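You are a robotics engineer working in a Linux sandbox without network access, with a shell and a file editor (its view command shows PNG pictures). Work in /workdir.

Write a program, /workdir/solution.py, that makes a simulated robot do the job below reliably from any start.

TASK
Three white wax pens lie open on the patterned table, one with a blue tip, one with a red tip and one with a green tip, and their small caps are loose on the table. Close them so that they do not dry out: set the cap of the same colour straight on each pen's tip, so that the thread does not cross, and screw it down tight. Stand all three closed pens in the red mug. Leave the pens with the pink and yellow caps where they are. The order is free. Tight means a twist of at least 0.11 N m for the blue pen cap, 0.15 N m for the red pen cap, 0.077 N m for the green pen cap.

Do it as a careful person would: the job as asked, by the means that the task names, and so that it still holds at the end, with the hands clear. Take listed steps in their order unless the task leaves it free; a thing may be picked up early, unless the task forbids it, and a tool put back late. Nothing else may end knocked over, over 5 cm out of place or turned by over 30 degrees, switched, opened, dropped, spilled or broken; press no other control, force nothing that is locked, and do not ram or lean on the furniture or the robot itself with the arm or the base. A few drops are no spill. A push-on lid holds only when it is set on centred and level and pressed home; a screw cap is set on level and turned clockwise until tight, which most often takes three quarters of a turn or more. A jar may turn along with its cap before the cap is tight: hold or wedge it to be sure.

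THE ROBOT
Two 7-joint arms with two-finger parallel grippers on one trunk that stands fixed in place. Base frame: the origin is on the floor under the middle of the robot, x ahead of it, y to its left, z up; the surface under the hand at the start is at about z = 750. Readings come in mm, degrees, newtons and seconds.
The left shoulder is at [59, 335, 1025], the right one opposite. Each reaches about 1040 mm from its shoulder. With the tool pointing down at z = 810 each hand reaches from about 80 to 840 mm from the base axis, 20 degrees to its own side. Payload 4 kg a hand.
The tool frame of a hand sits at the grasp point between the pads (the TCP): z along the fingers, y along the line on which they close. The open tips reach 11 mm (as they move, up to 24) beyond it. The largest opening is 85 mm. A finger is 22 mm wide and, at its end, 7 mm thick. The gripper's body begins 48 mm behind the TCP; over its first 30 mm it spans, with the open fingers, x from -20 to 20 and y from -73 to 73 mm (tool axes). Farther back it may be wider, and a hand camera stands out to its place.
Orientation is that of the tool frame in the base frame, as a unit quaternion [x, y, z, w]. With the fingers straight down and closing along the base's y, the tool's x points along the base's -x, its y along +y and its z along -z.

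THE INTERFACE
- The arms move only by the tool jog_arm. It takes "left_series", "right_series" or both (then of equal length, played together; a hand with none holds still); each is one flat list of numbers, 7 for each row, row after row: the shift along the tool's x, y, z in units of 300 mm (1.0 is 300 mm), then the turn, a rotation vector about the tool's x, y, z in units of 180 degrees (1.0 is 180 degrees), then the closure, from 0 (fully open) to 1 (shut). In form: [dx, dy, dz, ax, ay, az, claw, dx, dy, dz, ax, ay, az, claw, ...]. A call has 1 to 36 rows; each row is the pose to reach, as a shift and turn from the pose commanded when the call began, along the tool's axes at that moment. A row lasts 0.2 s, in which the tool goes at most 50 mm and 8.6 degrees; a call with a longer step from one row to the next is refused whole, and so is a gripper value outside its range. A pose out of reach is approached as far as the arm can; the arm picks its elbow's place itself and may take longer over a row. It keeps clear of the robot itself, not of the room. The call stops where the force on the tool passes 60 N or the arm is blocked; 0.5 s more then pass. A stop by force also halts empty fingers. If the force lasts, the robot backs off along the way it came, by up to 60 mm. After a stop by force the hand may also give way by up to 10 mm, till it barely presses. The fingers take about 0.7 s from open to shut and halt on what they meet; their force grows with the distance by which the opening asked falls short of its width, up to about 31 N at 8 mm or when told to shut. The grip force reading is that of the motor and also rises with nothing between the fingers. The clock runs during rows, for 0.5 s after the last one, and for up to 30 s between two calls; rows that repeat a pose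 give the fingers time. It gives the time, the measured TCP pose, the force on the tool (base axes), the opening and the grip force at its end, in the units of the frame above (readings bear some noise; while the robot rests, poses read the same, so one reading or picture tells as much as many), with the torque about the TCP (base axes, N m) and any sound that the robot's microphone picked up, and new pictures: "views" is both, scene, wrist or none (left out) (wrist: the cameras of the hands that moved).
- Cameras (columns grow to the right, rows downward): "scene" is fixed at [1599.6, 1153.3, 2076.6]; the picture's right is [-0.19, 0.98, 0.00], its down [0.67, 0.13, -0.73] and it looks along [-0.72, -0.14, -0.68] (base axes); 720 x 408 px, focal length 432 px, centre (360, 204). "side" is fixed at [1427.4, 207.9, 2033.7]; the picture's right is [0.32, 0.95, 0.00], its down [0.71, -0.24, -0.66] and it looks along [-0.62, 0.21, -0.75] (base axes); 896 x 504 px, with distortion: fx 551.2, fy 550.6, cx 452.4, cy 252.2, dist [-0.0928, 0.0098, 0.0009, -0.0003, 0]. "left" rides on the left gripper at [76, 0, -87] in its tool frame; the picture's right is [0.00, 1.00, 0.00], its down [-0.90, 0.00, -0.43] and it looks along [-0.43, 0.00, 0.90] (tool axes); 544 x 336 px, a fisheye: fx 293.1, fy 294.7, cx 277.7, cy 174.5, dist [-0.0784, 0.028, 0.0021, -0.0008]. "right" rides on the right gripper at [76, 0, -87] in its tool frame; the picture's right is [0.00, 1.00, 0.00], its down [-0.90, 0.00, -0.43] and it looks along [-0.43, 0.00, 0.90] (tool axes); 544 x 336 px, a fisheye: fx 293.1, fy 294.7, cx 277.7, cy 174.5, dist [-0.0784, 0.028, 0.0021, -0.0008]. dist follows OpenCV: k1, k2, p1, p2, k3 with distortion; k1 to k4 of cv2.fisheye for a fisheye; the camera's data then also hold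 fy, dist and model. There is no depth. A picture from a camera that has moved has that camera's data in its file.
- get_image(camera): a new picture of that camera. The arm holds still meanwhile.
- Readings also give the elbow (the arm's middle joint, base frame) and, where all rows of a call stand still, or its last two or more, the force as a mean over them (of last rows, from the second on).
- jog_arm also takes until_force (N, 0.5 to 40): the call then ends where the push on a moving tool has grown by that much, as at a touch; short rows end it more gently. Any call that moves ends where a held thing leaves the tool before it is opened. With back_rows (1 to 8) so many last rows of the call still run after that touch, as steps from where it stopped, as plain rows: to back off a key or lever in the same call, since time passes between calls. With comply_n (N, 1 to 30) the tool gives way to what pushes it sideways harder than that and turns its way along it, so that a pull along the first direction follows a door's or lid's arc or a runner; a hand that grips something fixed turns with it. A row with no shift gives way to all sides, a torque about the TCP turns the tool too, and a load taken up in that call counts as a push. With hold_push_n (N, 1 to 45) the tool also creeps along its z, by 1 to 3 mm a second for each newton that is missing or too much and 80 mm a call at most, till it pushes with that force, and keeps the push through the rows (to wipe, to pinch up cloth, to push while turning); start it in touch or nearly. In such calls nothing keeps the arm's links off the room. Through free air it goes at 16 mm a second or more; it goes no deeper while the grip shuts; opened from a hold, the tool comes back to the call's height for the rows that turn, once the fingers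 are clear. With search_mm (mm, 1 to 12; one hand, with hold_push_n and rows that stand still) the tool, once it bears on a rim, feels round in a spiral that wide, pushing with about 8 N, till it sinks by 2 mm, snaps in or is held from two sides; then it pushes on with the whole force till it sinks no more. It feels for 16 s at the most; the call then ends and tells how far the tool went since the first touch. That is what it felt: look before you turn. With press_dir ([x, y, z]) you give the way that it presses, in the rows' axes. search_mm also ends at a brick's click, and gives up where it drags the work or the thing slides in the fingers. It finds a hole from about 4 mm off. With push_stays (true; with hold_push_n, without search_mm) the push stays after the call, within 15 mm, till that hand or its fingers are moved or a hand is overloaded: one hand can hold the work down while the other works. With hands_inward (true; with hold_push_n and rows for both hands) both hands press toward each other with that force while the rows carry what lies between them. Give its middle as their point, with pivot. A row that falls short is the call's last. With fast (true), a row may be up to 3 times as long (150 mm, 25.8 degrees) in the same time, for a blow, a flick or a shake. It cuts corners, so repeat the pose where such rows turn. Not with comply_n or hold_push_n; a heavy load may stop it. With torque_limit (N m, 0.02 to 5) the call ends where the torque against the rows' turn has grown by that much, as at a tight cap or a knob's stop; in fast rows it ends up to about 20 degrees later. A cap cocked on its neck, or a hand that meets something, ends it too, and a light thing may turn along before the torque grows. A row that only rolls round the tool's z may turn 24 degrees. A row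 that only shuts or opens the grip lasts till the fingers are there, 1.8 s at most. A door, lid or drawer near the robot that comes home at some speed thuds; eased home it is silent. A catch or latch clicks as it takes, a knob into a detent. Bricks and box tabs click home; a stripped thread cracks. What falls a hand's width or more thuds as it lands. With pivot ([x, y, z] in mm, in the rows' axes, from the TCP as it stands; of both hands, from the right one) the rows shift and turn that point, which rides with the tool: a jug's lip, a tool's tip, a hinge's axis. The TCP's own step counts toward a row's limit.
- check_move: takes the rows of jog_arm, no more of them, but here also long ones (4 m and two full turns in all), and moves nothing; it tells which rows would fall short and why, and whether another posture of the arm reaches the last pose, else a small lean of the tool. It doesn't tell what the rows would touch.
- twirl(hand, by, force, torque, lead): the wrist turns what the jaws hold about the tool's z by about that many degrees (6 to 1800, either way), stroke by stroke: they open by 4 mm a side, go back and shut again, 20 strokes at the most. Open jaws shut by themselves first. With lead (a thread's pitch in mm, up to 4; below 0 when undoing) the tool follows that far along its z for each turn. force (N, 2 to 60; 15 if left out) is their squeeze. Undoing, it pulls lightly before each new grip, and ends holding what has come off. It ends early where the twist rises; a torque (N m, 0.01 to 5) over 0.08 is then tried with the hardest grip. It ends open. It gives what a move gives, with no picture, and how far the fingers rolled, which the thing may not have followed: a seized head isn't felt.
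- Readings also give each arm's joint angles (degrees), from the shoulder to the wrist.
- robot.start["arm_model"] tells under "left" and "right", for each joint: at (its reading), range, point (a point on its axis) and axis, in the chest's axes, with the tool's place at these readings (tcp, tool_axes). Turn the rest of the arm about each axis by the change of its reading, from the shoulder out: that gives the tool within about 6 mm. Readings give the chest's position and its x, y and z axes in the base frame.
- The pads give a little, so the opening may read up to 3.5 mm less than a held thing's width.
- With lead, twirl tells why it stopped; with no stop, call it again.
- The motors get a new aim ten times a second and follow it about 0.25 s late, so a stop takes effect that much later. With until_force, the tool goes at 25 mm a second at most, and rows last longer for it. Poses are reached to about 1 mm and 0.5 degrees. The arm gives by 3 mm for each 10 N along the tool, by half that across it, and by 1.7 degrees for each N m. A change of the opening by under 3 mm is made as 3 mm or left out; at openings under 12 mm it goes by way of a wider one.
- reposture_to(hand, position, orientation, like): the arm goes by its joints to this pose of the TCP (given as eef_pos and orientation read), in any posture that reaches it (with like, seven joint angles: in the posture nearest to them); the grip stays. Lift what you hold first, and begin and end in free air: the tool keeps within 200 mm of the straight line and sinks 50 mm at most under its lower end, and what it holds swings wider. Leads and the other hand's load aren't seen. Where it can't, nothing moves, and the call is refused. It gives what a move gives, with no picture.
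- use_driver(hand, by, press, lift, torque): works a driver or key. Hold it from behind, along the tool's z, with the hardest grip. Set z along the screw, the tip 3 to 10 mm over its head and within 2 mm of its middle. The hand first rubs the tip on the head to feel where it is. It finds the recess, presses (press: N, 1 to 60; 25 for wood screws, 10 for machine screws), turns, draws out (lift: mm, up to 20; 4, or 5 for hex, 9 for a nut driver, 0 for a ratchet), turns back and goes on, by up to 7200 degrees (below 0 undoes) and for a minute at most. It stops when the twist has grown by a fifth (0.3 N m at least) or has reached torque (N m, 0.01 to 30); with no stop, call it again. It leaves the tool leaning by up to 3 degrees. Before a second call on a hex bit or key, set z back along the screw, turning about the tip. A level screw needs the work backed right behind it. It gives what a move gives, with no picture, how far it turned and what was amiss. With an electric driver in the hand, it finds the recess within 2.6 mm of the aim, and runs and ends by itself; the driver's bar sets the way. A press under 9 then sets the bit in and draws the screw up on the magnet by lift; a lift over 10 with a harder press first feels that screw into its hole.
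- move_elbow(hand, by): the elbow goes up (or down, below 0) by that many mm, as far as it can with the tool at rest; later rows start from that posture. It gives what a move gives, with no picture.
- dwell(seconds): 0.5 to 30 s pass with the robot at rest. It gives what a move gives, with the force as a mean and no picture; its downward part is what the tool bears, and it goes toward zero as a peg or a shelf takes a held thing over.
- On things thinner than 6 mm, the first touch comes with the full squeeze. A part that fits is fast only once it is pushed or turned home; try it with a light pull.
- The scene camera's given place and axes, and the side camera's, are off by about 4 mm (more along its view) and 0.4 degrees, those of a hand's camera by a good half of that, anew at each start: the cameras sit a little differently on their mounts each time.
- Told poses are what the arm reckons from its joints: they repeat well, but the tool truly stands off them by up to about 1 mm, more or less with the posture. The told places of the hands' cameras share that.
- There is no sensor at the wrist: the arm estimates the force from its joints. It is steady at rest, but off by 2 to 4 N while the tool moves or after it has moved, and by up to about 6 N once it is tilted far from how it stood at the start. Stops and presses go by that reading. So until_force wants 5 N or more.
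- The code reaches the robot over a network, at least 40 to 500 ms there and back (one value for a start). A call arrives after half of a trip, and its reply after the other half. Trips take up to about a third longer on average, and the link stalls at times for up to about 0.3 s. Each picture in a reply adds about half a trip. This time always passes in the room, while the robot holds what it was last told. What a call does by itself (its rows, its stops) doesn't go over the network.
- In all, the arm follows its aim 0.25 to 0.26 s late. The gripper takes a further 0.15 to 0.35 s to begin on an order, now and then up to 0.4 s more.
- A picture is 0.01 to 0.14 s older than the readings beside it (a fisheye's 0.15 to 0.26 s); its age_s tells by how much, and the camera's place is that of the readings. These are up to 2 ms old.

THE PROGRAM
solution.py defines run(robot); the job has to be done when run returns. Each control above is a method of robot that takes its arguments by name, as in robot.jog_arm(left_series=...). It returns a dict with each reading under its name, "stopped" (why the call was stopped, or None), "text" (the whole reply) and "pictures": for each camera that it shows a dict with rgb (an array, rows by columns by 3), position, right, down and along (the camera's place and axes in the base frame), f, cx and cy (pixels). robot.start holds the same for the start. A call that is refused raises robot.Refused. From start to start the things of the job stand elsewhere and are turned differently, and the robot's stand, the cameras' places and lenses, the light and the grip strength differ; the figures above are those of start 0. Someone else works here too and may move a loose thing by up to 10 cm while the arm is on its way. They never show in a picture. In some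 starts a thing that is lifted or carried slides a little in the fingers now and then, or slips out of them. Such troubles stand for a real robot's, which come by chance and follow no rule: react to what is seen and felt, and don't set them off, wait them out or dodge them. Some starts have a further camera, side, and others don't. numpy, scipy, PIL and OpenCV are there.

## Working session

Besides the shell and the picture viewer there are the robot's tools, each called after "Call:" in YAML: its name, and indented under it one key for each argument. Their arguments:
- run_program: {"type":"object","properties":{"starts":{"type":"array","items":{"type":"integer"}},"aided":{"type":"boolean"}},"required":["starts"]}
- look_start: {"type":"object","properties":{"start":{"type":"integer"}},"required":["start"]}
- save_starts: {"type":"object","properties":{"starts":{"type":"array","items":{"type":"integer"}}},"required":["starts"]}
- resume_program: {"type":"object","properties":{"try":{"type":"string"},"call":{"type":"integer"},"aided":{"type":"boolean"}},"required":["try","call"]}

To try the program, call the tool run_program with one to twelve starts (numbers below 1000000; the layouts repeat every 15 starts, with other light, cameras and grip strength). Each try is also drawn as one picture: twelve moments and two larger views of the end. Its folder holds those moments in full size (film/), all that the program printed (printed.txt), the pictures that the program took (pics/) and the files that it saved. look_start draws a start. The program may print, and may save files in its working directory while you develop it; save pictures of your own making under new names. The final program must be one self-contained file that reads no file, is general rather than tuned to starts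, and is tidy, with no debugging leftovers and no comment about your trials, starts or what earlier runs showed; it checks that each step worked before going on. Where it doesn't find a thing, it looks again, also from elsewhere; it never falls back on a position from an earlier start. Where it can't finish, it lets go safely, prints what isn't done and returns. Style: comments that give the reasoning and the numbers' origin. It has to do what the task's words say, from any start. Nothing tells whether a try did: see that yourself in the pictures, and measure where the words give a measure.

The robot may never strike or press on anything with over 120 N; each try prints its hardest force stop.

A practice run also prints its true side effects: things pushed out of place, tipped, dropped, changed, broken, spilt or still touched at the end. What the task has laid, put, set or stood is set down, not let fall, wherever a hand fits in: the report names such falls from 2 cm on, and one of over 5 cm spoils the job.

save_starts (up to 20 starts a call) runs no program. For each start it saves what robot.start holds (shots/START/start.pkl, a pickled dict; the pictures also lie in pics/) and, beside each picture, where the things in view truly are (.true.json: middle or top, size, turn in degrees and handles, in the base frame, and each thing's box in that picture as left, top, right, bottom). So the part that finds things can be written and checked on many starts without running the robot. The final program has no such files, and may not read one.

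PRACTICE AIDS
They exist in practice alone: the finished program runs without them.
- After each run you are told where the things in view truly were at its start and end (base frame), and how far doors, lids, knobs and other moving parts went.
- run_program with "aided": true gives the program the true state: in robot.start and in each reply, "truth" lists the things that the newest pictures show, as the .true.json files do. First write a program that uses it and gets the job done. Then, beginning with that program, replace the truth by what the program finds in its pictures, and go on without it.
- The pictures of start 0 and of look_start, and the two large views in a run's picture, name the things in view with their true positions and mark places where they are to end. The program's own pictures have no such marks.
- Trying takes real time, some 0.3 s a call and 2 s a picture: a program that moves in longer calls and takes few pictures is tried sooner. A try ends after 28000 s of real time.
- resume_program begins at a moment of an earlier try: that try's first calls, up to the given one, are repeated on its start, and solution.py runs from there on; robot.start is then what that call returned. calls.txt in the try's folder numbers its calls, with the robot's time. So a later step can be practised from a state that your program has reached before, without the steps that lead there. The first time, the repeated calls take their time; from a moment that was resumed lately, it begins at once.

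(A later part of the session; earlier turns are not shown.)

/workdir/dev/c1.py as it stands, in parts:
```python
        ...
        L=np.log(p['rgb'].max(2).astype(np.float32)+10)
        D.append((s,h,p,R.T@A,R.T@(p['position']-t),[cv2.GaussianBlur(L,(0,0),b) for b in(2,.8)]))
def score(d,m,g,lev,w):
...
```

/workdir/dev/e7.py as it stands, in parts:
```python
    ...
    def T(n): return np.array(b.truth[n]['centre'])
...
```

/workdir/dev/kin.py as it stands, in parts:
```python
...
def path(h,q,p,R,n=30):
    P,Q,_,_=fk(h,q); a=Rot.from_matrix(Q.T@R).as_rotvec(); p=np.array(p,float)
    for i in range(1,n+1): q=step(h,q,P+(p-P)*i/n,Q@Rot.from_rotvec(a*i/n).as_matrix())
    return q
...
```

```bash
cd /workdir/dev; cat > c2.py <<'E'
import pickle,cv2,numpy as np,glob
from scipy.spatial.transform import Rotation as Rot
def lens(p,c):
    r=np.hypot(c[...,0],c[...,1]); th=np.arctan2(r,c[...,2]); k=p['dist']; td=th*(1+k[0]*th**2+k[1]*th**4+k[2]*th**6+k[3]*th**8)
    return np.stack([p['cx']+p['f']*td*c[...,0]/r,p['cy']+p['fy']*td*c[...,1]/r],-1)
M=pickle.load(open('mounts.pkl','rb'))
A=np.array([[0,1,0],[-.9026,0,-.4305],[-.4305,0,.9026]]).T; e=np.array([75.7,0,-87.2])
out=[]
for f,s,c in (('010_start7/p35*',7,(13.8,0,14.6)),('010_start7/p70*',7,(14.1,0,13.6)),('002_start0/p06*',0,None),('003_start0/p03*',0,None),('003_start0/p07*',0,None),('003_start0/p08*',0,None)):
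    d=pickle.load(open(glob.glob('../runs/'+f)[0],'rb')); p=d['pictures']['left']; m=M[s,'left']
    tr=d['truth']; tr=tr['things'] if isinstance(tr,dict) else tr
    R=Rot.from_quat(d['left_orientation']).as_matrix()
    for t in tr:
        if 'pen' in t['name']:
            q=R.T@(np.array(t['centre'])-d['left_eef_pos'])
            if abs(q[1])<5 and q[2]<30:
                print(f,t['name'],q.round(1),t['size'])
                if c is None and 'wax' in t['name']: c=q
    k=8; S,Y=np.meshgrid(np.arange(140,20,-1/k),np.arange(-16,16,1/k),indexing='ij')
    X=np.stack([c[0]-55.5+S,Y,0*S+c[2]],-1)
    uv=lens(p,((X-e)@A-m[:3])@Rot.from_rotvec(np.radians(m[3:])).as_matrix()).astype(np.float32)
    im=cv2.remap(p['rgb'][:,:,::-1].copy(),uv[...,0],uv[...,1],cv2.INTER_CUBIC)
    for v in range(30,140,5):
        cv2.line(im,(0,(140-v)*k),(25,(140-v)*k),(0,255,255)); cv2.putText(im,str(v),(0,(140-v)*k-2),0,.35,(0,255,255))
    for y in(-11,-8,-5,0,5,8,11): im[::8,int((y+16)*k)]=(0,255,255)
    out.append(im)
cv2.imwrite('../v/a.png',np.hstack(out))
E
python3 c2.py
```

```text
010_start7/p35* green wax pen [13.3  0.5 15. ] [22.0, 22.0, 111.0]Traceback (most recent call last):
  File "/workdir/dev/c2.py", line 10, in <module>
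    d=pickle.load(open(glob.glob('../runs/'+f)[0],'rb')); p=d['pictures']['left']; m=M[s,'left']
                                                            ~~~~~~~~~~~~~^^^^^^^^
KeyError: 'left'
```

View /workdir/v/a.png

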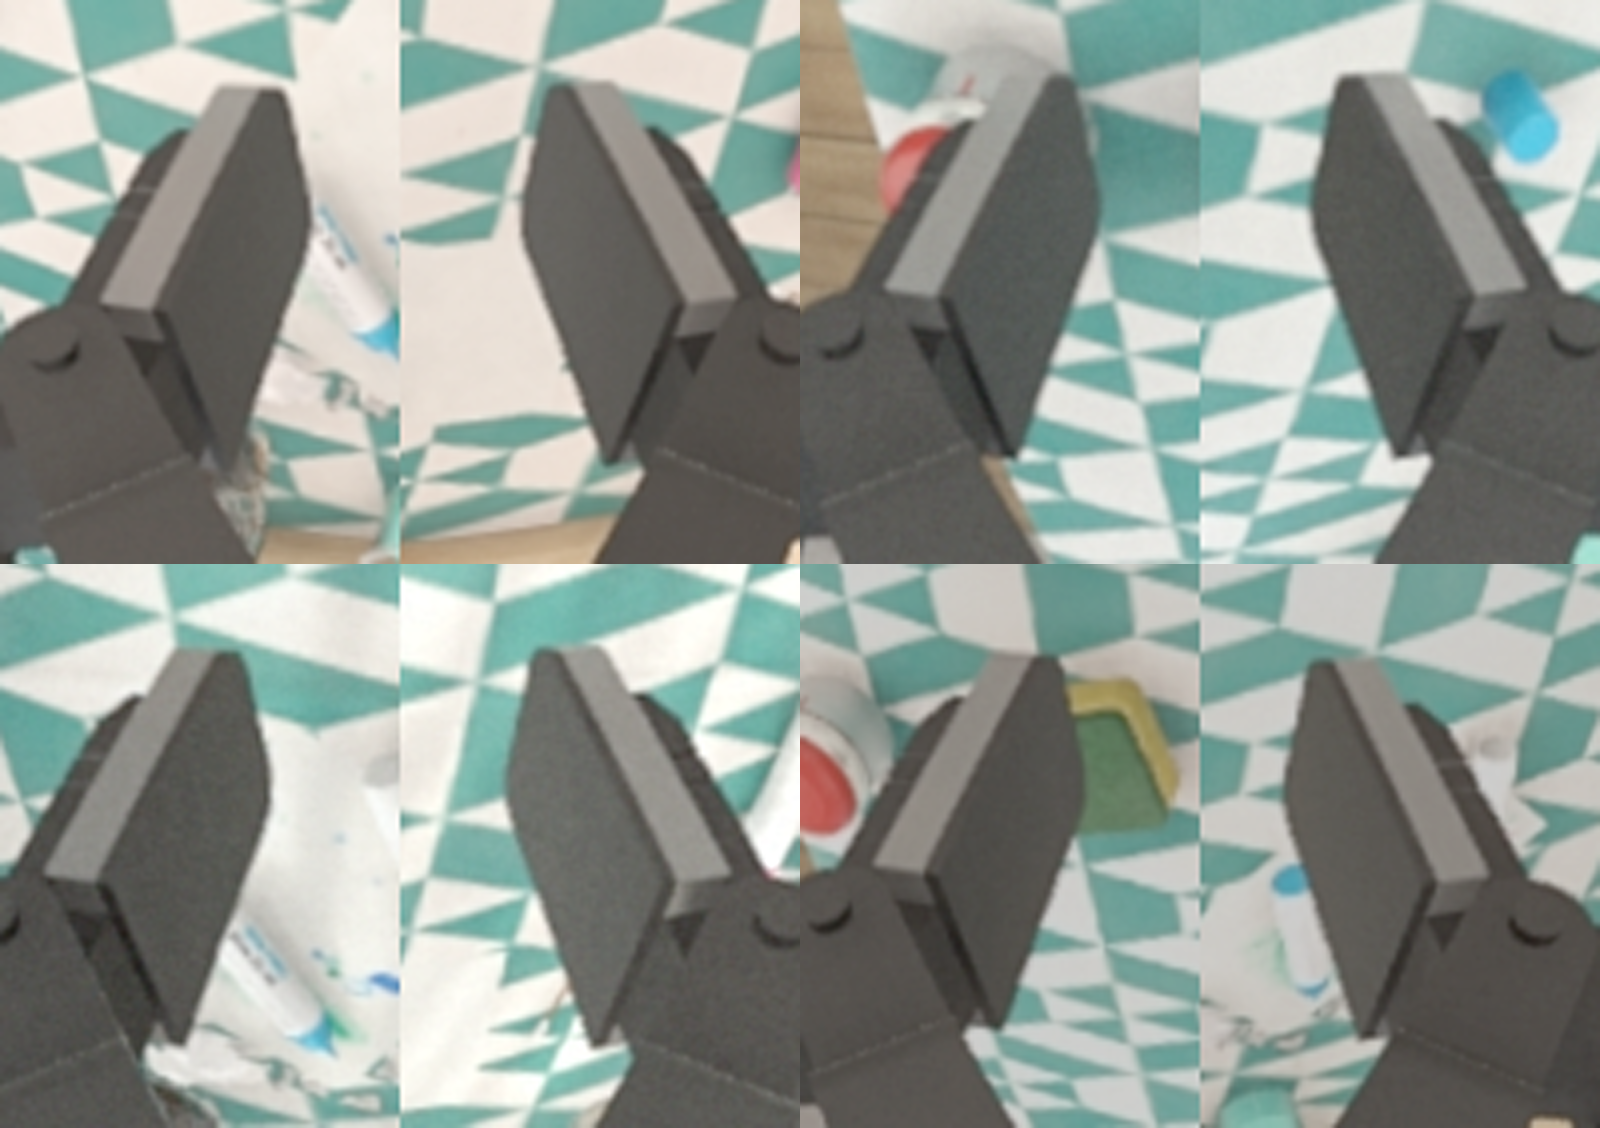

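```bash
cd /workdir/dev; sed -i 's#p70\*#p65*#' c2.py; python3 c2.py
```

```text
010_start7/p35* green wax pen [13.3  0.5 15. ] [22.0, 22.0, 111.0]
010_start7/p65* red wax pen [14.3 -0.3 13.6] [22.0, 22.0, 111.0]
002_start0/p06* red wax pen [18.9 -0.4 15.5] [22.0, 22.0, 111.0]
003_start0/p03* red wax pen [14.5 -0.3 15.9] [22.0, 22.0, 111.0]
003_start0/p03* red pen cap [89.5 -0.3 14.9] [22.0, 22.0, 28.0]
003_start0/p07* red wax pen [13.9 -0.1 15.3] [22.0, 22.0, 111.0]
003_start0/p07* red pen cap [60.9 -0.  15.2] [22.0, 22.0, 28.0]
003_start0/p08* red wax pen [13.9 -0.1 15.5] [22.0, 22.0, 111.0]
003_start0/p08* red pen cap [58.9 -0.1 15.5] [22.0, 22.0, 28.0]
```

View /workdir/v/a.png

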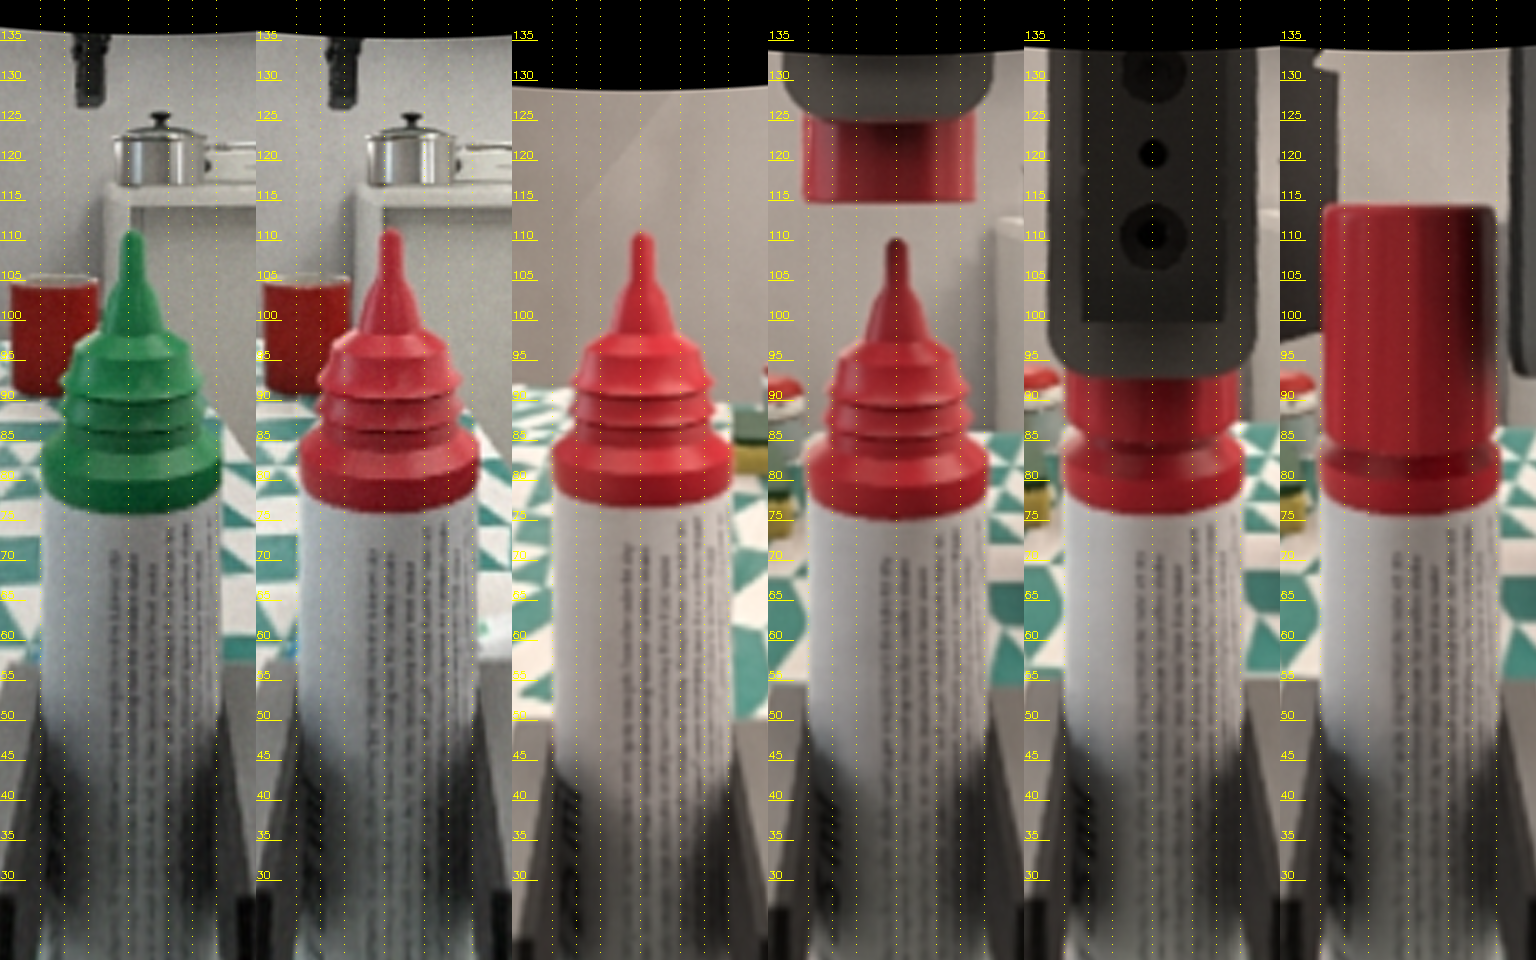

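```bash
mkdir -p /workdir/src; cd /workdir/src; cat > a_vision.py <<'E'
"""Close three wax pens with their caps and stand them in the red mug.

The left hand picks up a pen and holds it tip up.  The right hand picks up the
cap, sets it on under the eyes of both hand cameras, screws it tight, takes the
closed pen over by the cap and lowers it on to the mug's floor.

Lengths are in mm, angles in degrees.  A pose is a pair (position, axes), with
the frame's axes as the columns of a matrix.
"""
import itertools
from dataclasses import dataclass, replace

import cv2
import numpy as np
from scipy.ndimage import map_coordinates
from scipy.optimize import least_squares
from scipy.spatial.transform import Rotation

# ------------------------------------------------------------------ the things

# Twist that counts as tight (N m), from the task, in the order of work.  Red
# goes last, since a red cap is the hardest to tell from the red mug.
TIGHT = {'green': 0.077, 'blue': 0.11, 'red': 0.15}
TABLE = 750.0

# Sizes, measured in close-up pictures.  Lengths along a pen count from its
# flat rear end, along a cap from its mouth, along the mug from its foot.
RADIUS = 11.0           # of barrel, collar and cap alike
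COLLAR = 79.5           # here the white barrel ends and the coloured head begins
NECK_TOP = 97.5         # a cap that is off centre comes to rest here
PEN_LENGTH = 111.0
CAP_LENGTH = 28.0
MOUTH_SEATED = 88.3     # the cap's mouth where the thread begins to take
MOUTH_TIGHT = 86.3      # and where it ends, half a turn later
CLOSED_LENGTH = MOUTH_TIGHT + CAP_LENGTH
MUG_RADIUS, MUG_HEIGHT, MUG_FLOOR = 39.0, 95.0, 7.0

# The coloured part of each thing, as convex pieces of rings (length, radius).
COLLAR_RINGS = [(COLLAR, RADIUS), (83, RADIUS), (MOUTH_TIGHT, 8.4)]
SHAPES = {
    'open pen': [COLLAR_RINGS,
                 [(84, 8.5), (92, 8.5), (96.5, 7.4), (98.5, 4)],
                 [(96, 4.9), (106, 1.7)],
                 [(103, 1.7), (PEN_LENGTH, 1.3)]],
    'closed pen': [[(COLLAR, RADIUS), (CLOSED_LENGTH, RADIUS)]],
    'cap': [[(0, RADIUS), (CAP_LENGTH, RADIUS)]],
    'mug': [[(MUG_HEIGHT, MUG_RADIUS), (50, MUG_RADIUS), (3, MUG_RADIUS)]],
}
BARREL = [(4, RADIUS - 1), (COLLAR - 4, RADIUS - 1)]

UP = np.array([0.0, 0.0, 1.0])


def unit(vector):
    return np.asarray(vector, float) / np.linalg.norm(vector)


def heading(azimuth):
    return np.array([np.cos(np.radians(azimuth)), np.sin(np.radians(azimuth)), 0.0])


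def turn(vector):
    """The matrix of a rotation vector in degrees."""
    return cv2.Rodrigues(np.radians(np.asarray(vector, float)))[0]


def frame(x, z):
    """Axes with this z, and with x as near to the given one as can be."""
    z = unit(z)
    y = unit(np.cross(z, x))
    return np.column_stack([np.cross(y, z), y, z])


def angle(a, b):
    return np.degrees(np.arctan2(np.linalg.norm(np.cross(a, b)), np.dot(a, b)))


def apart(a, b):
    """Distance as seen from above."""
    return np.linalg.norm(np.asarray(a)[..., :2] - np.asarray(b)[..., :2], axis=-1)


@dataclass(eq=False)
class Thing:
    """A body of revolution: the point its lengths count from, and its axis."""
    kind: str
    colour: str
    base: np.ndarray
    axis: np.ndarray
    match: float = 0.0

    def at(self, length):
        return self.base + length * self.axis

    def out_of(self, pose):
        return replace(self, base=pose[0] + pose[1] @ self.base, axis=pose[1] @ self.axis)

    def into(self, pose):
        return replace(self, base=(self.base - pose[0]) @ pose[1], axis=self.axis @ pose[1])

    @property
    def lying(self):
        return abs(self.axis[2]) < 0.5


# ---------------------------------------------------------------------- seeing

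class Camera:
    """A hand's fisheye camera, set up from its picture at the start."""

    # Edges of a fully open finger pad in the tool frame: from, to, and the way
    # to the brighter side.  The first three bound the pad's light grey flank,
    # the last two its dark face.
    PAD_EDGES = [((11, 44.15, -24), (11, 44.15, 6), (0, 1, 0)),
                 ((11, 49.45, -24), (11, 49.45, -2), (0, -1, 0)),
                 ((11, 44.5, -26.25), (11, 49.2, -26.25), (0, 0, 1)),
                 ((-10.1, 42.5, -22), (-10.1, 42.5, 7), (0, -1, 0)),
                 ((-8, 42.75, 11), (8, 42.75, 11), (0, -1, 0))]

    def __init__(self, picture, pose):
        self.focal = np.array([picture['f'], picture['fy']])
        self.centre = np.array([picture['cx'], picture['cy']]) - 0.5
        self.angles = np.linspace(0, 1.5, 600)
        self.radii = self.angles * np.polyval([*picture['dist'][::-1], 1], self.angles ** 2)
        self.place = (np.asarray(picture['position']) - pose[0]) @ pose[1]
        self.axes = pose[1].T @ frame(picture['right'], picture['along'])
        rgb = np.asarray(picture['rgb'], np.float32)
        self.place += self.mount_error(rgb)
        # Half of the cloth is white, so the brightest quarter of the picture is.
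        least = rgb.min(axis=2)
        self.white = np.median(rgb[least >= np.percentile(least, 75)], axis=0)

    def pixels(self, local):
        """Pixels of points that are given in the camera's axes."""
        off_axis = np.linalg.norm(local[..., :2], axis=-1, keepdims=True) + 1e-9
        radius = np.interp(np.arctan2(off_axis, local[..., 2:]), self.angles, self.radii)
        return self.centre + self.focal * radius * local[..., :2] / off_axis

    def rays(self, pixels):
        flat = (pixels - self.centre) / self.focal
        radius = np.linalg.norm(flat, axis=-1, keepdims=True) + 1e-9
        off_axis = np.interp(radius, self.radii, self.angles)
        return np.concatenate([flat / radius * np.sin(off_axis), np.cos(off_axis)], axis=-1)

    def mount_error(self, rgb):
        """How far the camera sits from its told place, judged by the fingers.

        The told place is some 2 mm off on each axis, while a cap has to be
        centred to within 1 mm.  Ever finer grids look for the shift that lays
        the pads' edges on steps in brightness.
        """
        points = np.vstack([np.linspace(a, b, 12) for a, b, _ in self.PAD_EDGES])
        brighter = np.repeat([side for _, _, side in self.PAD_EDGES], 12, axis=0)
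        points, brighter = (np.vstack([one, one * [1, -1, 1]]) for one in (points, brighter))
        shift = np.zeros(3)
        for step, count, blur in ((1.0, 9, 2.0), (0.3, 5, 1.0), (0.08, 5, 0.8)):
            light = cv2.GaussianBlur(np.log(rgb.max(axis=2) + 10), (0, 0), blur)
            grid = shift + step * np.array(list(itertools.product(range(-count, count + 1), repeat=3)))
            contrast = 0
            for side in (1, -1):
                beside = points + side * 0.55 * blur * brighter
                at = self.pixels((beside - self.place - grid[:, None]) @ self.axes)
                contrast += side * map_coordinates(light, [at[..., 1], at[..., 0]], order=1, mode='nearest')
            shift = grid[np.tanh(contrast / 0.7).sum(axis=1).argmax()]
        return shift


class View:
    """One picture of a hand's camera, and the tool's pose when it was taken."""

    CIRCLE = np.array([heading(azimuth) for azimuth in range(0, 360, 10)])
    FINE = 3    # outlines are traced to a third of a pixel

    def __init__(self, camera, picture, pose):
        self.camera, self.pose = camera, pose
        self.eye = pose[0] + pose[1] @ camera.place
        self.axes = pose[1] @ camera.axes
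        rgb = cv2.GaussianBlur(np.asarray(picture['rgb'], np.float32), (0, 0), 0.7) / camera.white
        red, green, blue = cv2.split(rgb)
        self.light = rgb.max(axis=2)
        scale = self.light + 0.08       # keeps the grain of black parts colourless
        self.white = (self.light - rgb.min(axis=2)) / scale < 0.22
        # Green equals blue in both colours of the cloth, white and teal, so
        # their difference shows the green and the blue things alone.  Each
        # tint is scaled to about 1 on the plastic; a second term shuts out
        # yellow, deep blue and orange.
        self.tints = {
            'green': np.minimum(green - blue, green - red) / scale / 0.28,
            'blue': np.minimum(blue - green, green - red) / scale / 0.17,
            'red': (red - np.maximum(green, blue) - abs(green - blue)) / scale / 0.5,
        }

    def pixels(self, points):
        return self.camera.pixels((points - self.eye) @ self.axes)

    def on_level(self, pixels, height):
        """Where the rays of these pixels meet a level plane."""
        rays = self.camera.rays(pixels) @ self.axes.T
        return self.eye + rays * (height - self.eye[2]) / np.minimum(rays[..., 2:], -0.01)

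    def outlines(self, colour):
        """The outlines of all patches of this colour of 60 pixels or more."""
        fine = cv2.resize(self.tints[colour], None, fx=self.FINE, fy=self.FINE)
        traced, _ = cv2.findContours(np.uint8(fine > 0.5), cv2.RETR_EXTERNAL, cv2.CHAIN_APPROX_NONE)
        return [(line[::self.FINE, 0] + 0.5) / self.FINE - 0.5 for line in traced
                if cv2.contourArea(line) > 60 * self.FINE ** 2]

    def hull(self, thing, rings):
        """The convex polygon that these rings of a thing cover in the picture."""
        circle = self.CIRCLE @ frame(thing.base - self.eye, thing.axis).T
        points = np.vstack([thing.at(length) + radius * circle for length, radius in rings])
        corners = self.pixels(points)
        return corners[cv2.convexHull(np.float32(corners), returnPoints=False)[:, 0]]

    def beyond(self, thing, pixels):
        """How far each pixel lies outside the thing's coloured part (inside: below 0)."""
        def outside(rings):
            corners = self.hull(thing, rings)
            sides = np.roll(corners, -1, axis=0) - corners
            normals = sides[:, ::-1] * [1, -1] / (np.linalg.norm(sides, axis=1, keepdims=True) + 1e-9)
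            return (pixels @ normals.T - (corners * normals).sum(axis=1)).max(axis=1)

        pieces = SHAPES[thing.kind]
        distance = np.min([outside(rings) for rings in pieces], axis=0)
        # The first ring of a pen or mug bounds something white, the barrel or
        # the inside, which hides the colour when it faces the camera.
        first, second = (thing.at(length) for length, _ in pieces[0][:2])
        if thing.kind != 'cap' and (self.eye - first) @ (first - second) > 0:
            distance = np.maximum(distance, -outside(pieces[0][:1]))
        return distance

    def mean(self, image, thing, rings):
        """The mean of an image over these rings of a thing."""
        area = np.zeros(image.shape, np.uint8)
        cv2.fillConvexPoly(area, np.int32(self.hull(thing, rings).round()), 1)
        return image[area > 0].mean() if area.any() else 0.0

    def match(self, thing):
        """Up to 1: the colour fills the thing's shape and ends there, and a barrel is white."""
        corners = self.hull(thing, sum(SHAPES[thing.kind], []))
        size = np.array(self.light.shape[::-1])
        if (corners < -3).any() or (corners > size + 2).any():
            return 0.0
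        low, high = np.clip([corners.min(axis=0) - 5, corners.max(axis=0) + 6], 0, size).astype(int)
        box = np.mgrid[low[0]:high[0], low[1]:high[1]].reshape(2, -1).T
        distance = self.beyond(thing, box)
        coloured = self.tints[thing.colour][box[:, 1], box[:, 0]] > 0.5
        inside, around = coloured[distance < -0.7], coloured[(distance > 0.7) & (distance < 3)]
        if min(len(inside), len(around)) < 30:
            return 0.0
        match = inside.mean() - around.mean()
        if thing.kind.endswith('pen'):      # coloured print takes up to a tenth of a barrel
            match -= max(0.0, 0.9 - self.mean(self.white, thing, BARREL))
        return match


def fit(misses, guess, doubt, scales=(4.0, 1.0)):
    """The parameters, within about `doubt` of the guess, that make the misses small.

    Misses (pixels) far over the scale count for little, so an outline may run
    along a finger or another thing for part of its way.
    """
    guess, doubt = np.asarray(guess, float), np.asarray(doubt, float)

    def costs(change, scale):
        miss = misses(guess + change * doubt) / scale
        return np.append(miss / np.sqrt(1 + miss ** 2), change)

    change = np.zeros(len(guess))
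    for scale in scales:
        change = least_squares(costs, change, args=(scale,), ftol=1e-4, max_nfev=25).x
    return guess + change * doubt


def fit_on_table(view, outline, kind, colour, lying):
    """The thing of this kind, lying or standing, that best explains an outline."""
    # The middle of the coloured part, along the axis.
    middle = {'open pen': 89, 'closed pen': 97, 'cap': 14, 'mug': 35}[kind]
    height = TABLE + (RADIUS if lying else middle)
    outline = outline[::1 + len(outline) // 120]

    def placed(x, y, azimuth):
        axis = heading(azimuth) if lying else UP
        return Thing(kind, colour, np.array([x, y, height]) - middle * axis, axis)

    def roughness(guess):
        thing = placed(*guess)
        barrel = view.mean(view.white, thing, BARREL) if kind.endswith('pen') else 0
        return np.log(abs(view.beyond(thing, outline)).mean()) - 3 * barrel

    x, y, _ = view.on_level(outline.mean(axis=0), height)
    guess = min(((x, y, azimuth) for azimuth in range(0, 360 if lying else 1, 15)), key=roughness)
    scales = (20, 5, 1.5) if kind == 'mug' else (4, 1.5)
    thing = placed(*fit(lambda p: view.beyond(placed(*p), outline), guess, (30, 30, 30), scales))
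    return replace(thing, match=view.match(thing))


def things_in(view, colour, kinds):
    """Each patch of this colour as the thing on the table that it matches best."""
    things = []
    for outline in view.outlines(colour):
        spot = view.on_level(outline.mean(axis=0), TABLE + RADIUS)
        if angle(view.eye - spot, UP) > 62:     # too far off, and too flat a view, to tell
            continue
        # In square mm, a head shows about 350, a cap 400 to 700, the mug thousands.
        area = cv2.contourArea(np.float32(outline)) * (np.linalg.norm(spot - view.eye) / view.camera.focal[0]) ** 2
        fits = [fit_on_table(view, outline, kind, colour, lying)
                for kind in kinds if (area > 1500 if kind == 'mug' else 180 < area < 4000)
                for lying in ((False,) if kind == 'mug' else (False, True))]
        if fits:
            things.append(max(fits, key=lambda thing: thing.match))
    return things
E
cd ../dev; cat > v1.py <<'E'
import sys; sys.path.insert(0,'../src')
from a_vision import *
import pickle,json,time
np.set_printoptions(precision=1,suppress=True,linewidth=200)
def pose(d,h): return np.array(d[h+'_eef_pos'],float),Rotation.from_quat(d[h+'_orientation']).as_matrix()
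def centre(t): return t.at({'cap':14,'open pen':55.5,'closed pen':55.5,'mug':95}[t.kind])
def truth(s):
    T={}
    for c in('scene','side','left','right'):
        try:
            for t in json.load(open(f'/workdir/shots/{s}/pics/000_{c}.true.json'))['things']: T[t['name']+('' if 'centre' in t else '_top')]=t
        except FileNotFoundError: pass
    return T
if __name__=='__main__':
  out=[]
  for s in range(int(sys.argv[1]),int(sys.argv[2])):
    d=pickle.load(open(f'../shots/{s}/start.pkl','rb')); T=truth(s)
    for h in('left','right'):
        t0=time.time(); cam=Camera(d['pictures'][h],pose(d,h)); t1=time.time(); v=View(cam,d['pictures'][h],pose(d,h))
        for col in TIGHT:
            for t in things_in(v,col,['cap','open pen']+['mug']*(col=='red')):
                n={'cap':col+' pen cap','open pen':col+' wax pen','mug':'mug_top'}[t.kind]
                c=T[n].get('centre',T[n].get('top')); e=centre(t)-c
                az=(np.degrees(np.arctan2(t.axis[1],t.axis[0]))-T[n].get('yaw',0)+90+180)%360-180 if t.lying else 0
                out.append((s,h,col,t.kind,t.lying,t.match,e,az,centre(t),angle(v.eye-centre(t),UP)))
        t2=time.time()
  print('time',t1-t0,t2-t1)
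  pickle.dump(out,open(f'v1_{sys.argv[1]}.pkl','wb'))
E
cat > v1s.py <<'E'
import pickle,numpy as np
np.set_printoptions(precision=2,suppress=True,linewidth=200)
O=pickle.load(open('v1_0.pkl','rb'))+pickle.load(open('v1_30.pkl','rb'))
for col in('green','blue','red'):
  for k in('cap','open pen','mug'):
    o=[x for x in O if x[2]==col and x[3]==k]
    g=[x for x in o if np.hypot(*x[6][:2])<20 and x[5]>0]; b=[x for x in o if np.hypot(*x[6][:2])>=20]
    if g:
        e=np.array([[*x[6][:2],x[7]] for x in g]); print(col,k,'n',len(g),'lying',sum(x[4] for x in g),'match',np.percentile([x[5] for x in g],[0,10,50,100]),'err',e.mean(0),e.std(0),abs(e).max(0))
    for x in sorted(b,key=lambda x:-x[5])[:4]: print('      false',x[0],x[1],col,k,x[4],round(x[5],2),x[8].round(),round(x[9]))
E
export OMP_NUM_THREADS=1; time (python3 v1.py 0 30 & python3 v1.py 30 60; wait); python3 v1s.py
```

```text
time 0.25116586685180664 0.7669832706451416Traceback (most recent call last):
  File "/workdir/dev/v1.py", line 23, in <module>
    c=T[n].get('centre',T[n].get('top')); e=centre(t)-c
      ~^^^
KeyError: 'mug_top'

real	1m4.583s
user	1m13.477s
sys	0m1.843s
Traceback (most recent call last):
  File "/workdir/dev/v1s.py", line 3, in <module>
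    O=pickle.load(open('v1_0.pkl','rb'))+pickle.load(open('v1_30.pkl','rb'))
                                                     ~~~~^^^^^^^^^^^^^^^^^^
FileNotFoundError: [Errno 2] No such file or directory: 'v1_30.pkl'
```

```bash
cd /workdir/dev; sed -i "s/T=truth(s)$/T={**truth(s%15),**truth(s%15+15),**truth(s)}/" v1.py; export OMP_NUM_THREADS=1; time (python3 v1.py 30 60; wait); python3 v1s.py
```

```text
time 0.2441871166229248 0.5752136707305908
green cap n 110 lying 6 match [0.92 0.98 1.   1.  ] err [ 0.37 -0.2  -0.16] [ 1.07  1.53 21.29] [  3.39   5.01 100.7 ]
      false 2 left green cap True 0.78 [ 642. -412.  761.] 61
      false 29 left green cap True 0.75 [ 590. -311.  761.] 60
      false 21 left green cap True 0.75 [ 697. -358.  761.] 61
      false 51 left green cap True 0.71 [ 699. -365.  761.] 61
green open pen n 102 lying 102 match [0.91 0.97 0.99 1.  ] err [-0.93 -0.2  -0.45] [1.12 1.51 1.07] [3.32 3.59 3.5 ]
      false 11 left green open pen True 0.81 [ 623. -317.  761.] 62
      false 36 left green open pen True 0.77 [ 698. -388.  761.] 62
      false 22 right green open pen True 0.6 [ 696. -391.  761.] 46
      false 48 right green open pen True 0.5 [ 675. -341.  761.] 43
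blue cap n 116 lying 10 match [0.39 0.97 1.   1.  ] err [-0.14 -0.18  0.53] [ 1.52  2.19 23.15] [  5.34  10.77 122.98]
blue open pen n 12 lying 12 match [0.71 0.95 0.99 1.  ] err [ 1.36 -0.71  1.42] [4.19 2.11 6.38] [12.3   6.11 21.87]
      false 18 right blue open pen True 0.9 [765.  12. 761.] 54
      false 25 right blue open pen True 0.9 [672.  65. 761.] 47
      false 38 right blue open pen True 0.88 [769. -34. 761.] 53
      false 33 right blue open pen True 0.88 [764.  17. 761.] 51
red cap n 109 lying 23 match [0.34 0.92 0.98 1.  ] err [ 0.16  0.92 -8.23] [ 1.84  2.08 43.53] [ 12.57   8.14 170.82]
      false 23 left red cap True 0.98 [654. 783. 761.] 59
      false 31 left red cap True 0.98 [606. 888. 761.] 58
      false 52 left red cap True 0.98 [657. 781. 761.] 60
      false 59 left red cap False 0.97 [1020.  451.  764.] 59
red open pen n 80 lying 80 match [0.95 0.99 1.   1.  ] err [-0.66 -1.14 -1.7 ] [1.18 2.67 2.42] [ 3.66  9.21 11.84]
      false 19 right red open pen True 0.88 [ 549. -161.  761.] 28
      false 42 left red open pen True 0.88 [1017.  486.  761.] 60
      false 17 right red open pen True 0.86 [ 629. -226.  761.] 31
      false 2 right red open pen True 0.84 [442.  81. 761.] 52
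red mug n 48 lying 0 match [0.77 0.88 0.92 0.99] err [ 0.95 -0.49  0.  ] [1.5  1.73 0.  ] [4.51 5.58 0.  ]
      false 9 right red mug False 0.65 [ 651. -475.  845.] 46
      false 56 right red mug False 0.61 [ 598. -484.  845.] 49
      false 34 right red mug False 0.6 [ 651. -532.  845.] 51
      false 27 right red mug False 0.6 [ 592. -491.  845.] 48
real	0m59.417s
user	0m58.157s
sys	0m1.333s
```

```bash
cd /workdir/dev; cat > draw.py <<'E'
import cv2,numpy as np
from a_vision import SHAPES,BARREL
def crop(v,rgb,things,size=260,half=None,label=''):
    t=things[0]; c=v.hull(t,sum(SHAPES[t.kind],[])); m=c.mean(0); half=half or max(30,np.ptp(c,axis=0).max()*1.0); k=size/2/half
    A=np.array([[k,0,size/2-k*m[0]],[0,k,size/2-k*m[1]]])
    im=cv2.warpAffine(np.ascontiguousarray(rgb[:,:,::-1]),A,(size,size),flags=cv2.INTER_CUBIC)
    f=lambda p:np.int32((p*k+A[:,2])*8)
    for t in things:
        for r in SHAPES[t.kind]+([BARREL] if 'pen' in t.kind else []): cv2.polylines(im,[f(v.hull(t,r))],True,(0,255,255),1,cv2.LINE_AA,3)
    for o in v.outlines(t.colour):
        for p in f(o): cv2.circle(im,tuple(p),5,(255,0,255),-1,cv2.LINE_AA,3)
    cv2.putText(im,label,(2,12),0,.4,(0,0,0),3); cv2.putText(im,label,(2,12),0,.4,(255,255,255),1)
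    return im
def sheet(ims,cols,out='/workdir/v/a.png'):
    while len(ims)%cols: ims.append(ims[0]*0)
    cv2.imwrite(out,np.vstack([np.hstack(ims[i:i+cols]) for i in range(0,len(ims),cols)]))
E
cat > v2.py <<'E'
from v1 import *; from draw import *
O=pickle.load(open('v1_0.pkl','rb'))+pickle.load(open('v1_30.pkl','rb'))
sel=[]
for col in TIGHT:
  for k in('cap','open pen'):
    sel+=sorted([x for x in O if x[2]==col and x[3]==k and np.hypot(*x[6][:2])>8 and x[9]<54],key=lambda x:-x[5])[:4]
sel+=sorted([x for x in O if x[3]=='mug' and np.hypot(*x[6][:2])<60 and x[9]<54],key=lambda x:x[5])[::9][:6]
ims=[]
for x in sel:
    s,h,col=x[:3]; d=pickle.load(open(f'../shots/{s}/start.pkl','rb')); p=d['pictures'][h]; v=View(Camera(p,pose(d,h)),p,pose(d,h))
    t=min(things_in(v,col,['cap','open pen']+['mug']*(col=='red')),key=lambda t:np.linalg.norm(centre(t)-x[8]))
    ims.append(crop(v,p['rgb'],[t],label=f'{s}{h[0]} {t.kind} {t.match:.2f} a{x[9]:.0f}'))
sheet(ims,6)
E
python3 v2.py
```

```text
(no output)
```

View /workdir/v/a.png

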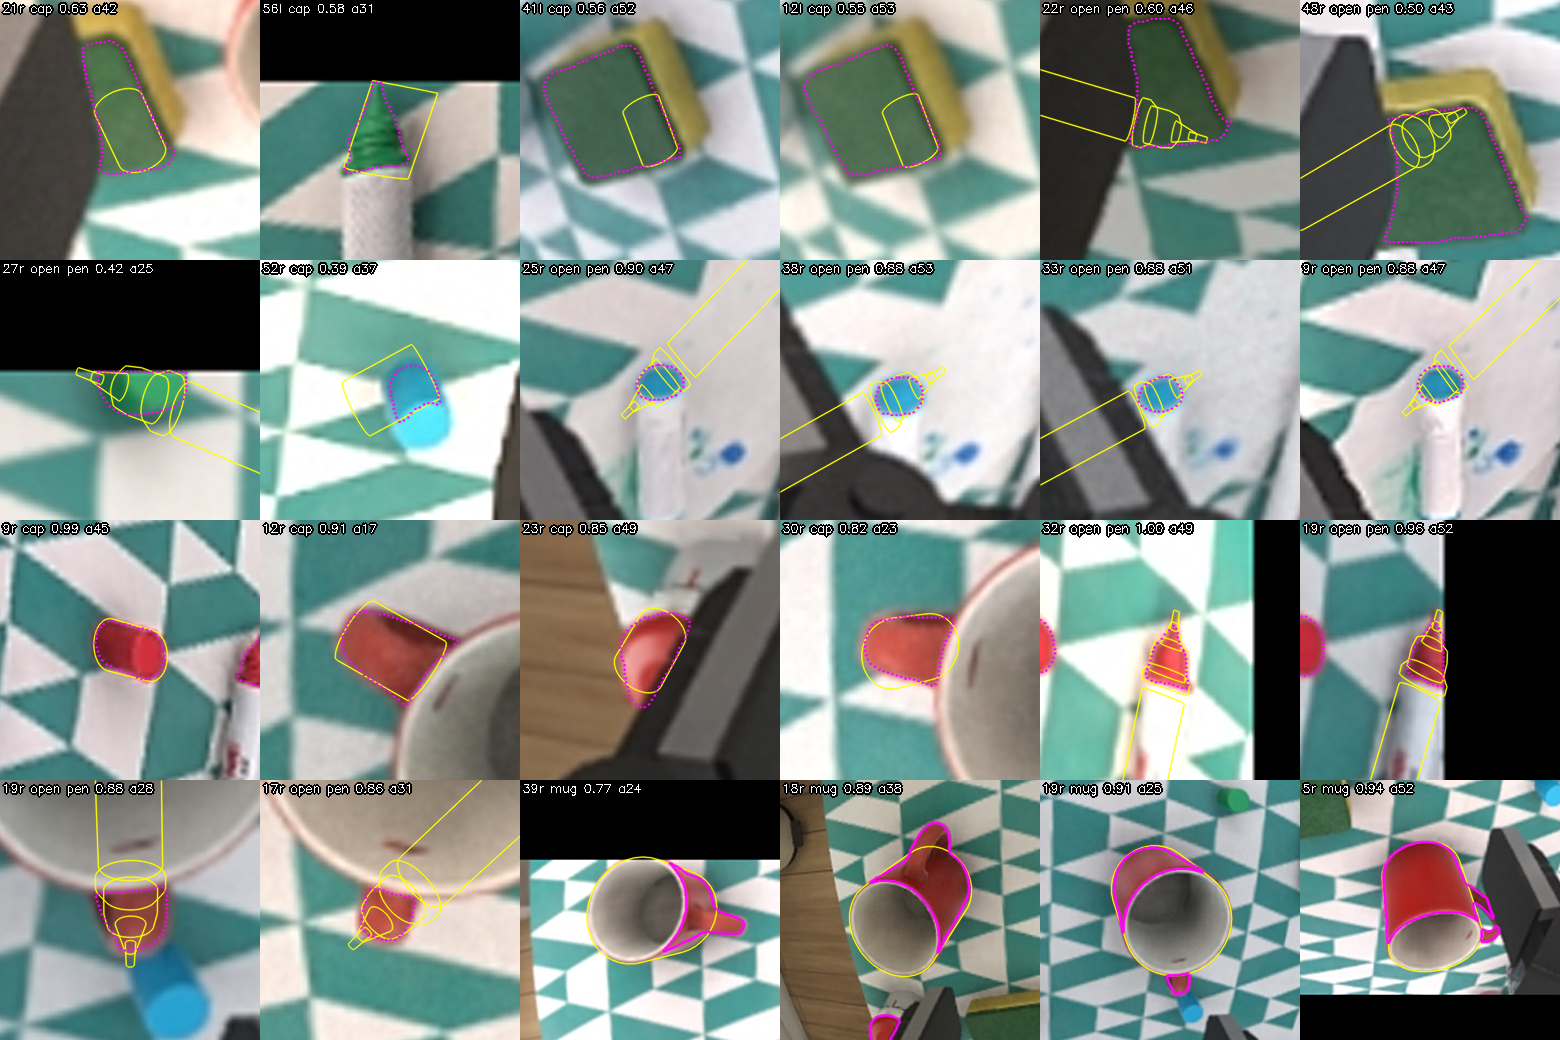

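```bash
cd /workdir/dev; cat > v3.py <<'E'
from v1 import *
rows=[]
for s in range(60):
    d=pickle.load(open(f'../shots/{s}/start.pkl','rb'))
    for h in('left','right'):
        rgb=d['pictures'][h]['rgb'].astype(np.float32); least=rgb.min(2); w=np.median(rgb[least>=np.percentile(least,75)],0)
        r,g,b=cv2.split(cv2.GaussianBlur(rgb,(0,0),.7)/w); m=(r<.7*g)&(g>.3); t=np.median(rgb[m],0)
        rows.append((w.min(),s,h,w,t,np.percentile((b/g)[m],[2,10,50,90,98])*100,np.median((r/g)[m])*100))
rows.sort(key=lambda r:r[0])
for r in rows[:5]+rows[5:-14:8]+rows[-14:]: print(*r[1:6],round(float(r[6])))
print(np.percentile([r[5][2] for r in rows],[0,5,50,95,100]))
T={}
for s in range(0,60,15): T.update(truth(s))
for n,t in sorted(T.items(),key=lambda x:x[1].get('centre',[0,0])[1]):
    if 'centre' in t and t['centre'][0]<950 and t['centre'][1]<1100: print(n,t['centre'],t['size'],t.get('foot_top_z'))
E
python3 v3.py
```

```text
11 left [209. 183. 163.] [ 63. 107.  91.] [91.3 93.3 95.1 96.6 97.8] 53
22 right [175. 175. 168.] [ 63. 113. 103.] [83.1 93.8 94.9 95.8 97.2] 57
59 right [201. 183. 169.] [ 59. 107.  95.] [ 66.2  94.1  96.3  98.3 100.9] 52
10 left [179. 179. 179.] [ 52. 105. 103.] [94.5 96.6 97.8 99.  99.8] 51
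9 left [187. 184. 183.] [ 56. 106. 103.] [ 90.5  92.9  97.4  99.2 100.4] 53
44 left [203. 193. 185.] [ 63. 116. 107.] [94.  95.8 96.8 97.9 98.8] 52
51 left [202. 197. 195.] [ 62. 118. 114.] [94.9 96.4 97.4 98.3 99.1] 52
14 right [244. 226. 201.] [ 73. 134. 113.] [66.6 93.7 95.6 97.1 99.2] 53
55 left [216. 211. 203.] [ 67. 124. 115.] [92.5 94.9 96.3 97.7 98.6] 54
57 right [230. 224. 211.] [ 70. 133. 122.] [ 66.6  95.4  96.8  98.1 100.2] 53
28 left [238. 231. 215.] [ 76. 137. 121.] [93.  93.8 95.3 97.  97.9] 55
39 left [237. 228. 218.] [ 77. 139. 128.] [93.6 95.6 97.  98.3 99.2] 54
13 right [225. 225. 221.] [ 74. 139. 131.] [70.  94.6 96.  97.2 98.6] 55
27 left [237. 232. 226.] [ 75. 140. 132.] [94.  95.9 97.  98.  98.6] 53
35 right [253. 243. 229.] [ 92. 155. 140.] [66.6 94.  95.6 96.5 99.2] 58
54 left [237. 237. 242.] [ 75. 144. 143.] [94.5 96.4 97.5 98.4 99. ] 53
58 left [244. 241. 242.] [ 79. 149. 147.] [ 95.2  96.9  98.3  99.4 100.1] 54
55 right [254. 254. 243.] [ 92. 162. 146.] [64.9 92.6 94.2 95.4 97.1] 59
36 right [255. 255. 251.] [ 95. 162. 152.] [66.9 93.3 95.  95.9 96.6] 60
21 right [255. 255. 252.] [102. 173. 159.] [89.4 92.1 93.1 94.1 95.8] 60
37 right [254. 254. 252.] [ 84. 156. 149.] [66.7 93.7 95.4 97.1 98.4] 55
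45 right [255. 255. 252.] [ 91. 167. 153.] [64.6 91.3 92.8 94.  97.2] 56
48 right [252. 254. 255.] [ 83. 159. 160.] [ 75.7  99.7 100.7 101.5 102.2] 54
53 right [253. 254. 253.] [ 83. 159. 155.] [ 70.6  96.8  97.8  99.  101.5] 54
38 right [254. 254. 254.] [ 87. 161. 157.] [ 69.6  95.2  97.3  99.  101.7] 56
39 right [254. 254. 254.] [ 88. 161. 157.] [ 67.7  96.2  97.3  98.2 100.2] 56
40 right [254. 255. 255.] [ 91. 166. 160.] [ 69.6  95.4  96.4  97.6 100.4] 56
43 right [254. 255. 255.] [ 85. 163. 162.] [ 72.3  98.5  99.5 100.4 101.3] 54
46 right [255. 255. 254.] [108. 176. 159.] [74.5 87.9 90.2 91.5 92. ] 61
52 right [254. 255. 255.] [105. 179. 162.] [65.4 89.4 90.8 92.1 94.4] 60
16 right [255. 255. 255.] [ 85. 163. 159.] [ 68.8  96.1  97.6  98.7 100.3] 54
45 left [255. 255. 255.] [ 95. 174. 162.] [90.3 91.9 93.1 94.2 94.9] 55
[ 90.2  94.6  96.9  98.9 100.7]/workdir/dev/v3.py:8: RuntimeWarning: divide by zero encountered in divide
  rows.append((w.min(),s,h,w,t,np.percentile((b/g)[m],[2,10,50,90,98])*100,np.median((r/g)[m])*100))
/workdir/dev/v3.py:8: RuntimeWarning: invalid value encountered in divide
  rows.append((w.min(),s,h,w,t,np.percentile((b/g)[m],[2,10,50,90,98])*100,np.median((r/g)[m])*100))
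Traceback (most recent call last):
  File "/workdir/dev/v3.py", line 15, in <module>
    if 'centre' in t and t['centre'][0]<950 and t['centre'][1]<1100: print(n,t['centre'],t['size'],t.get('foot_top_z'))
                                                                                         ~^^^^^^^^
KeyError: 'size'
```

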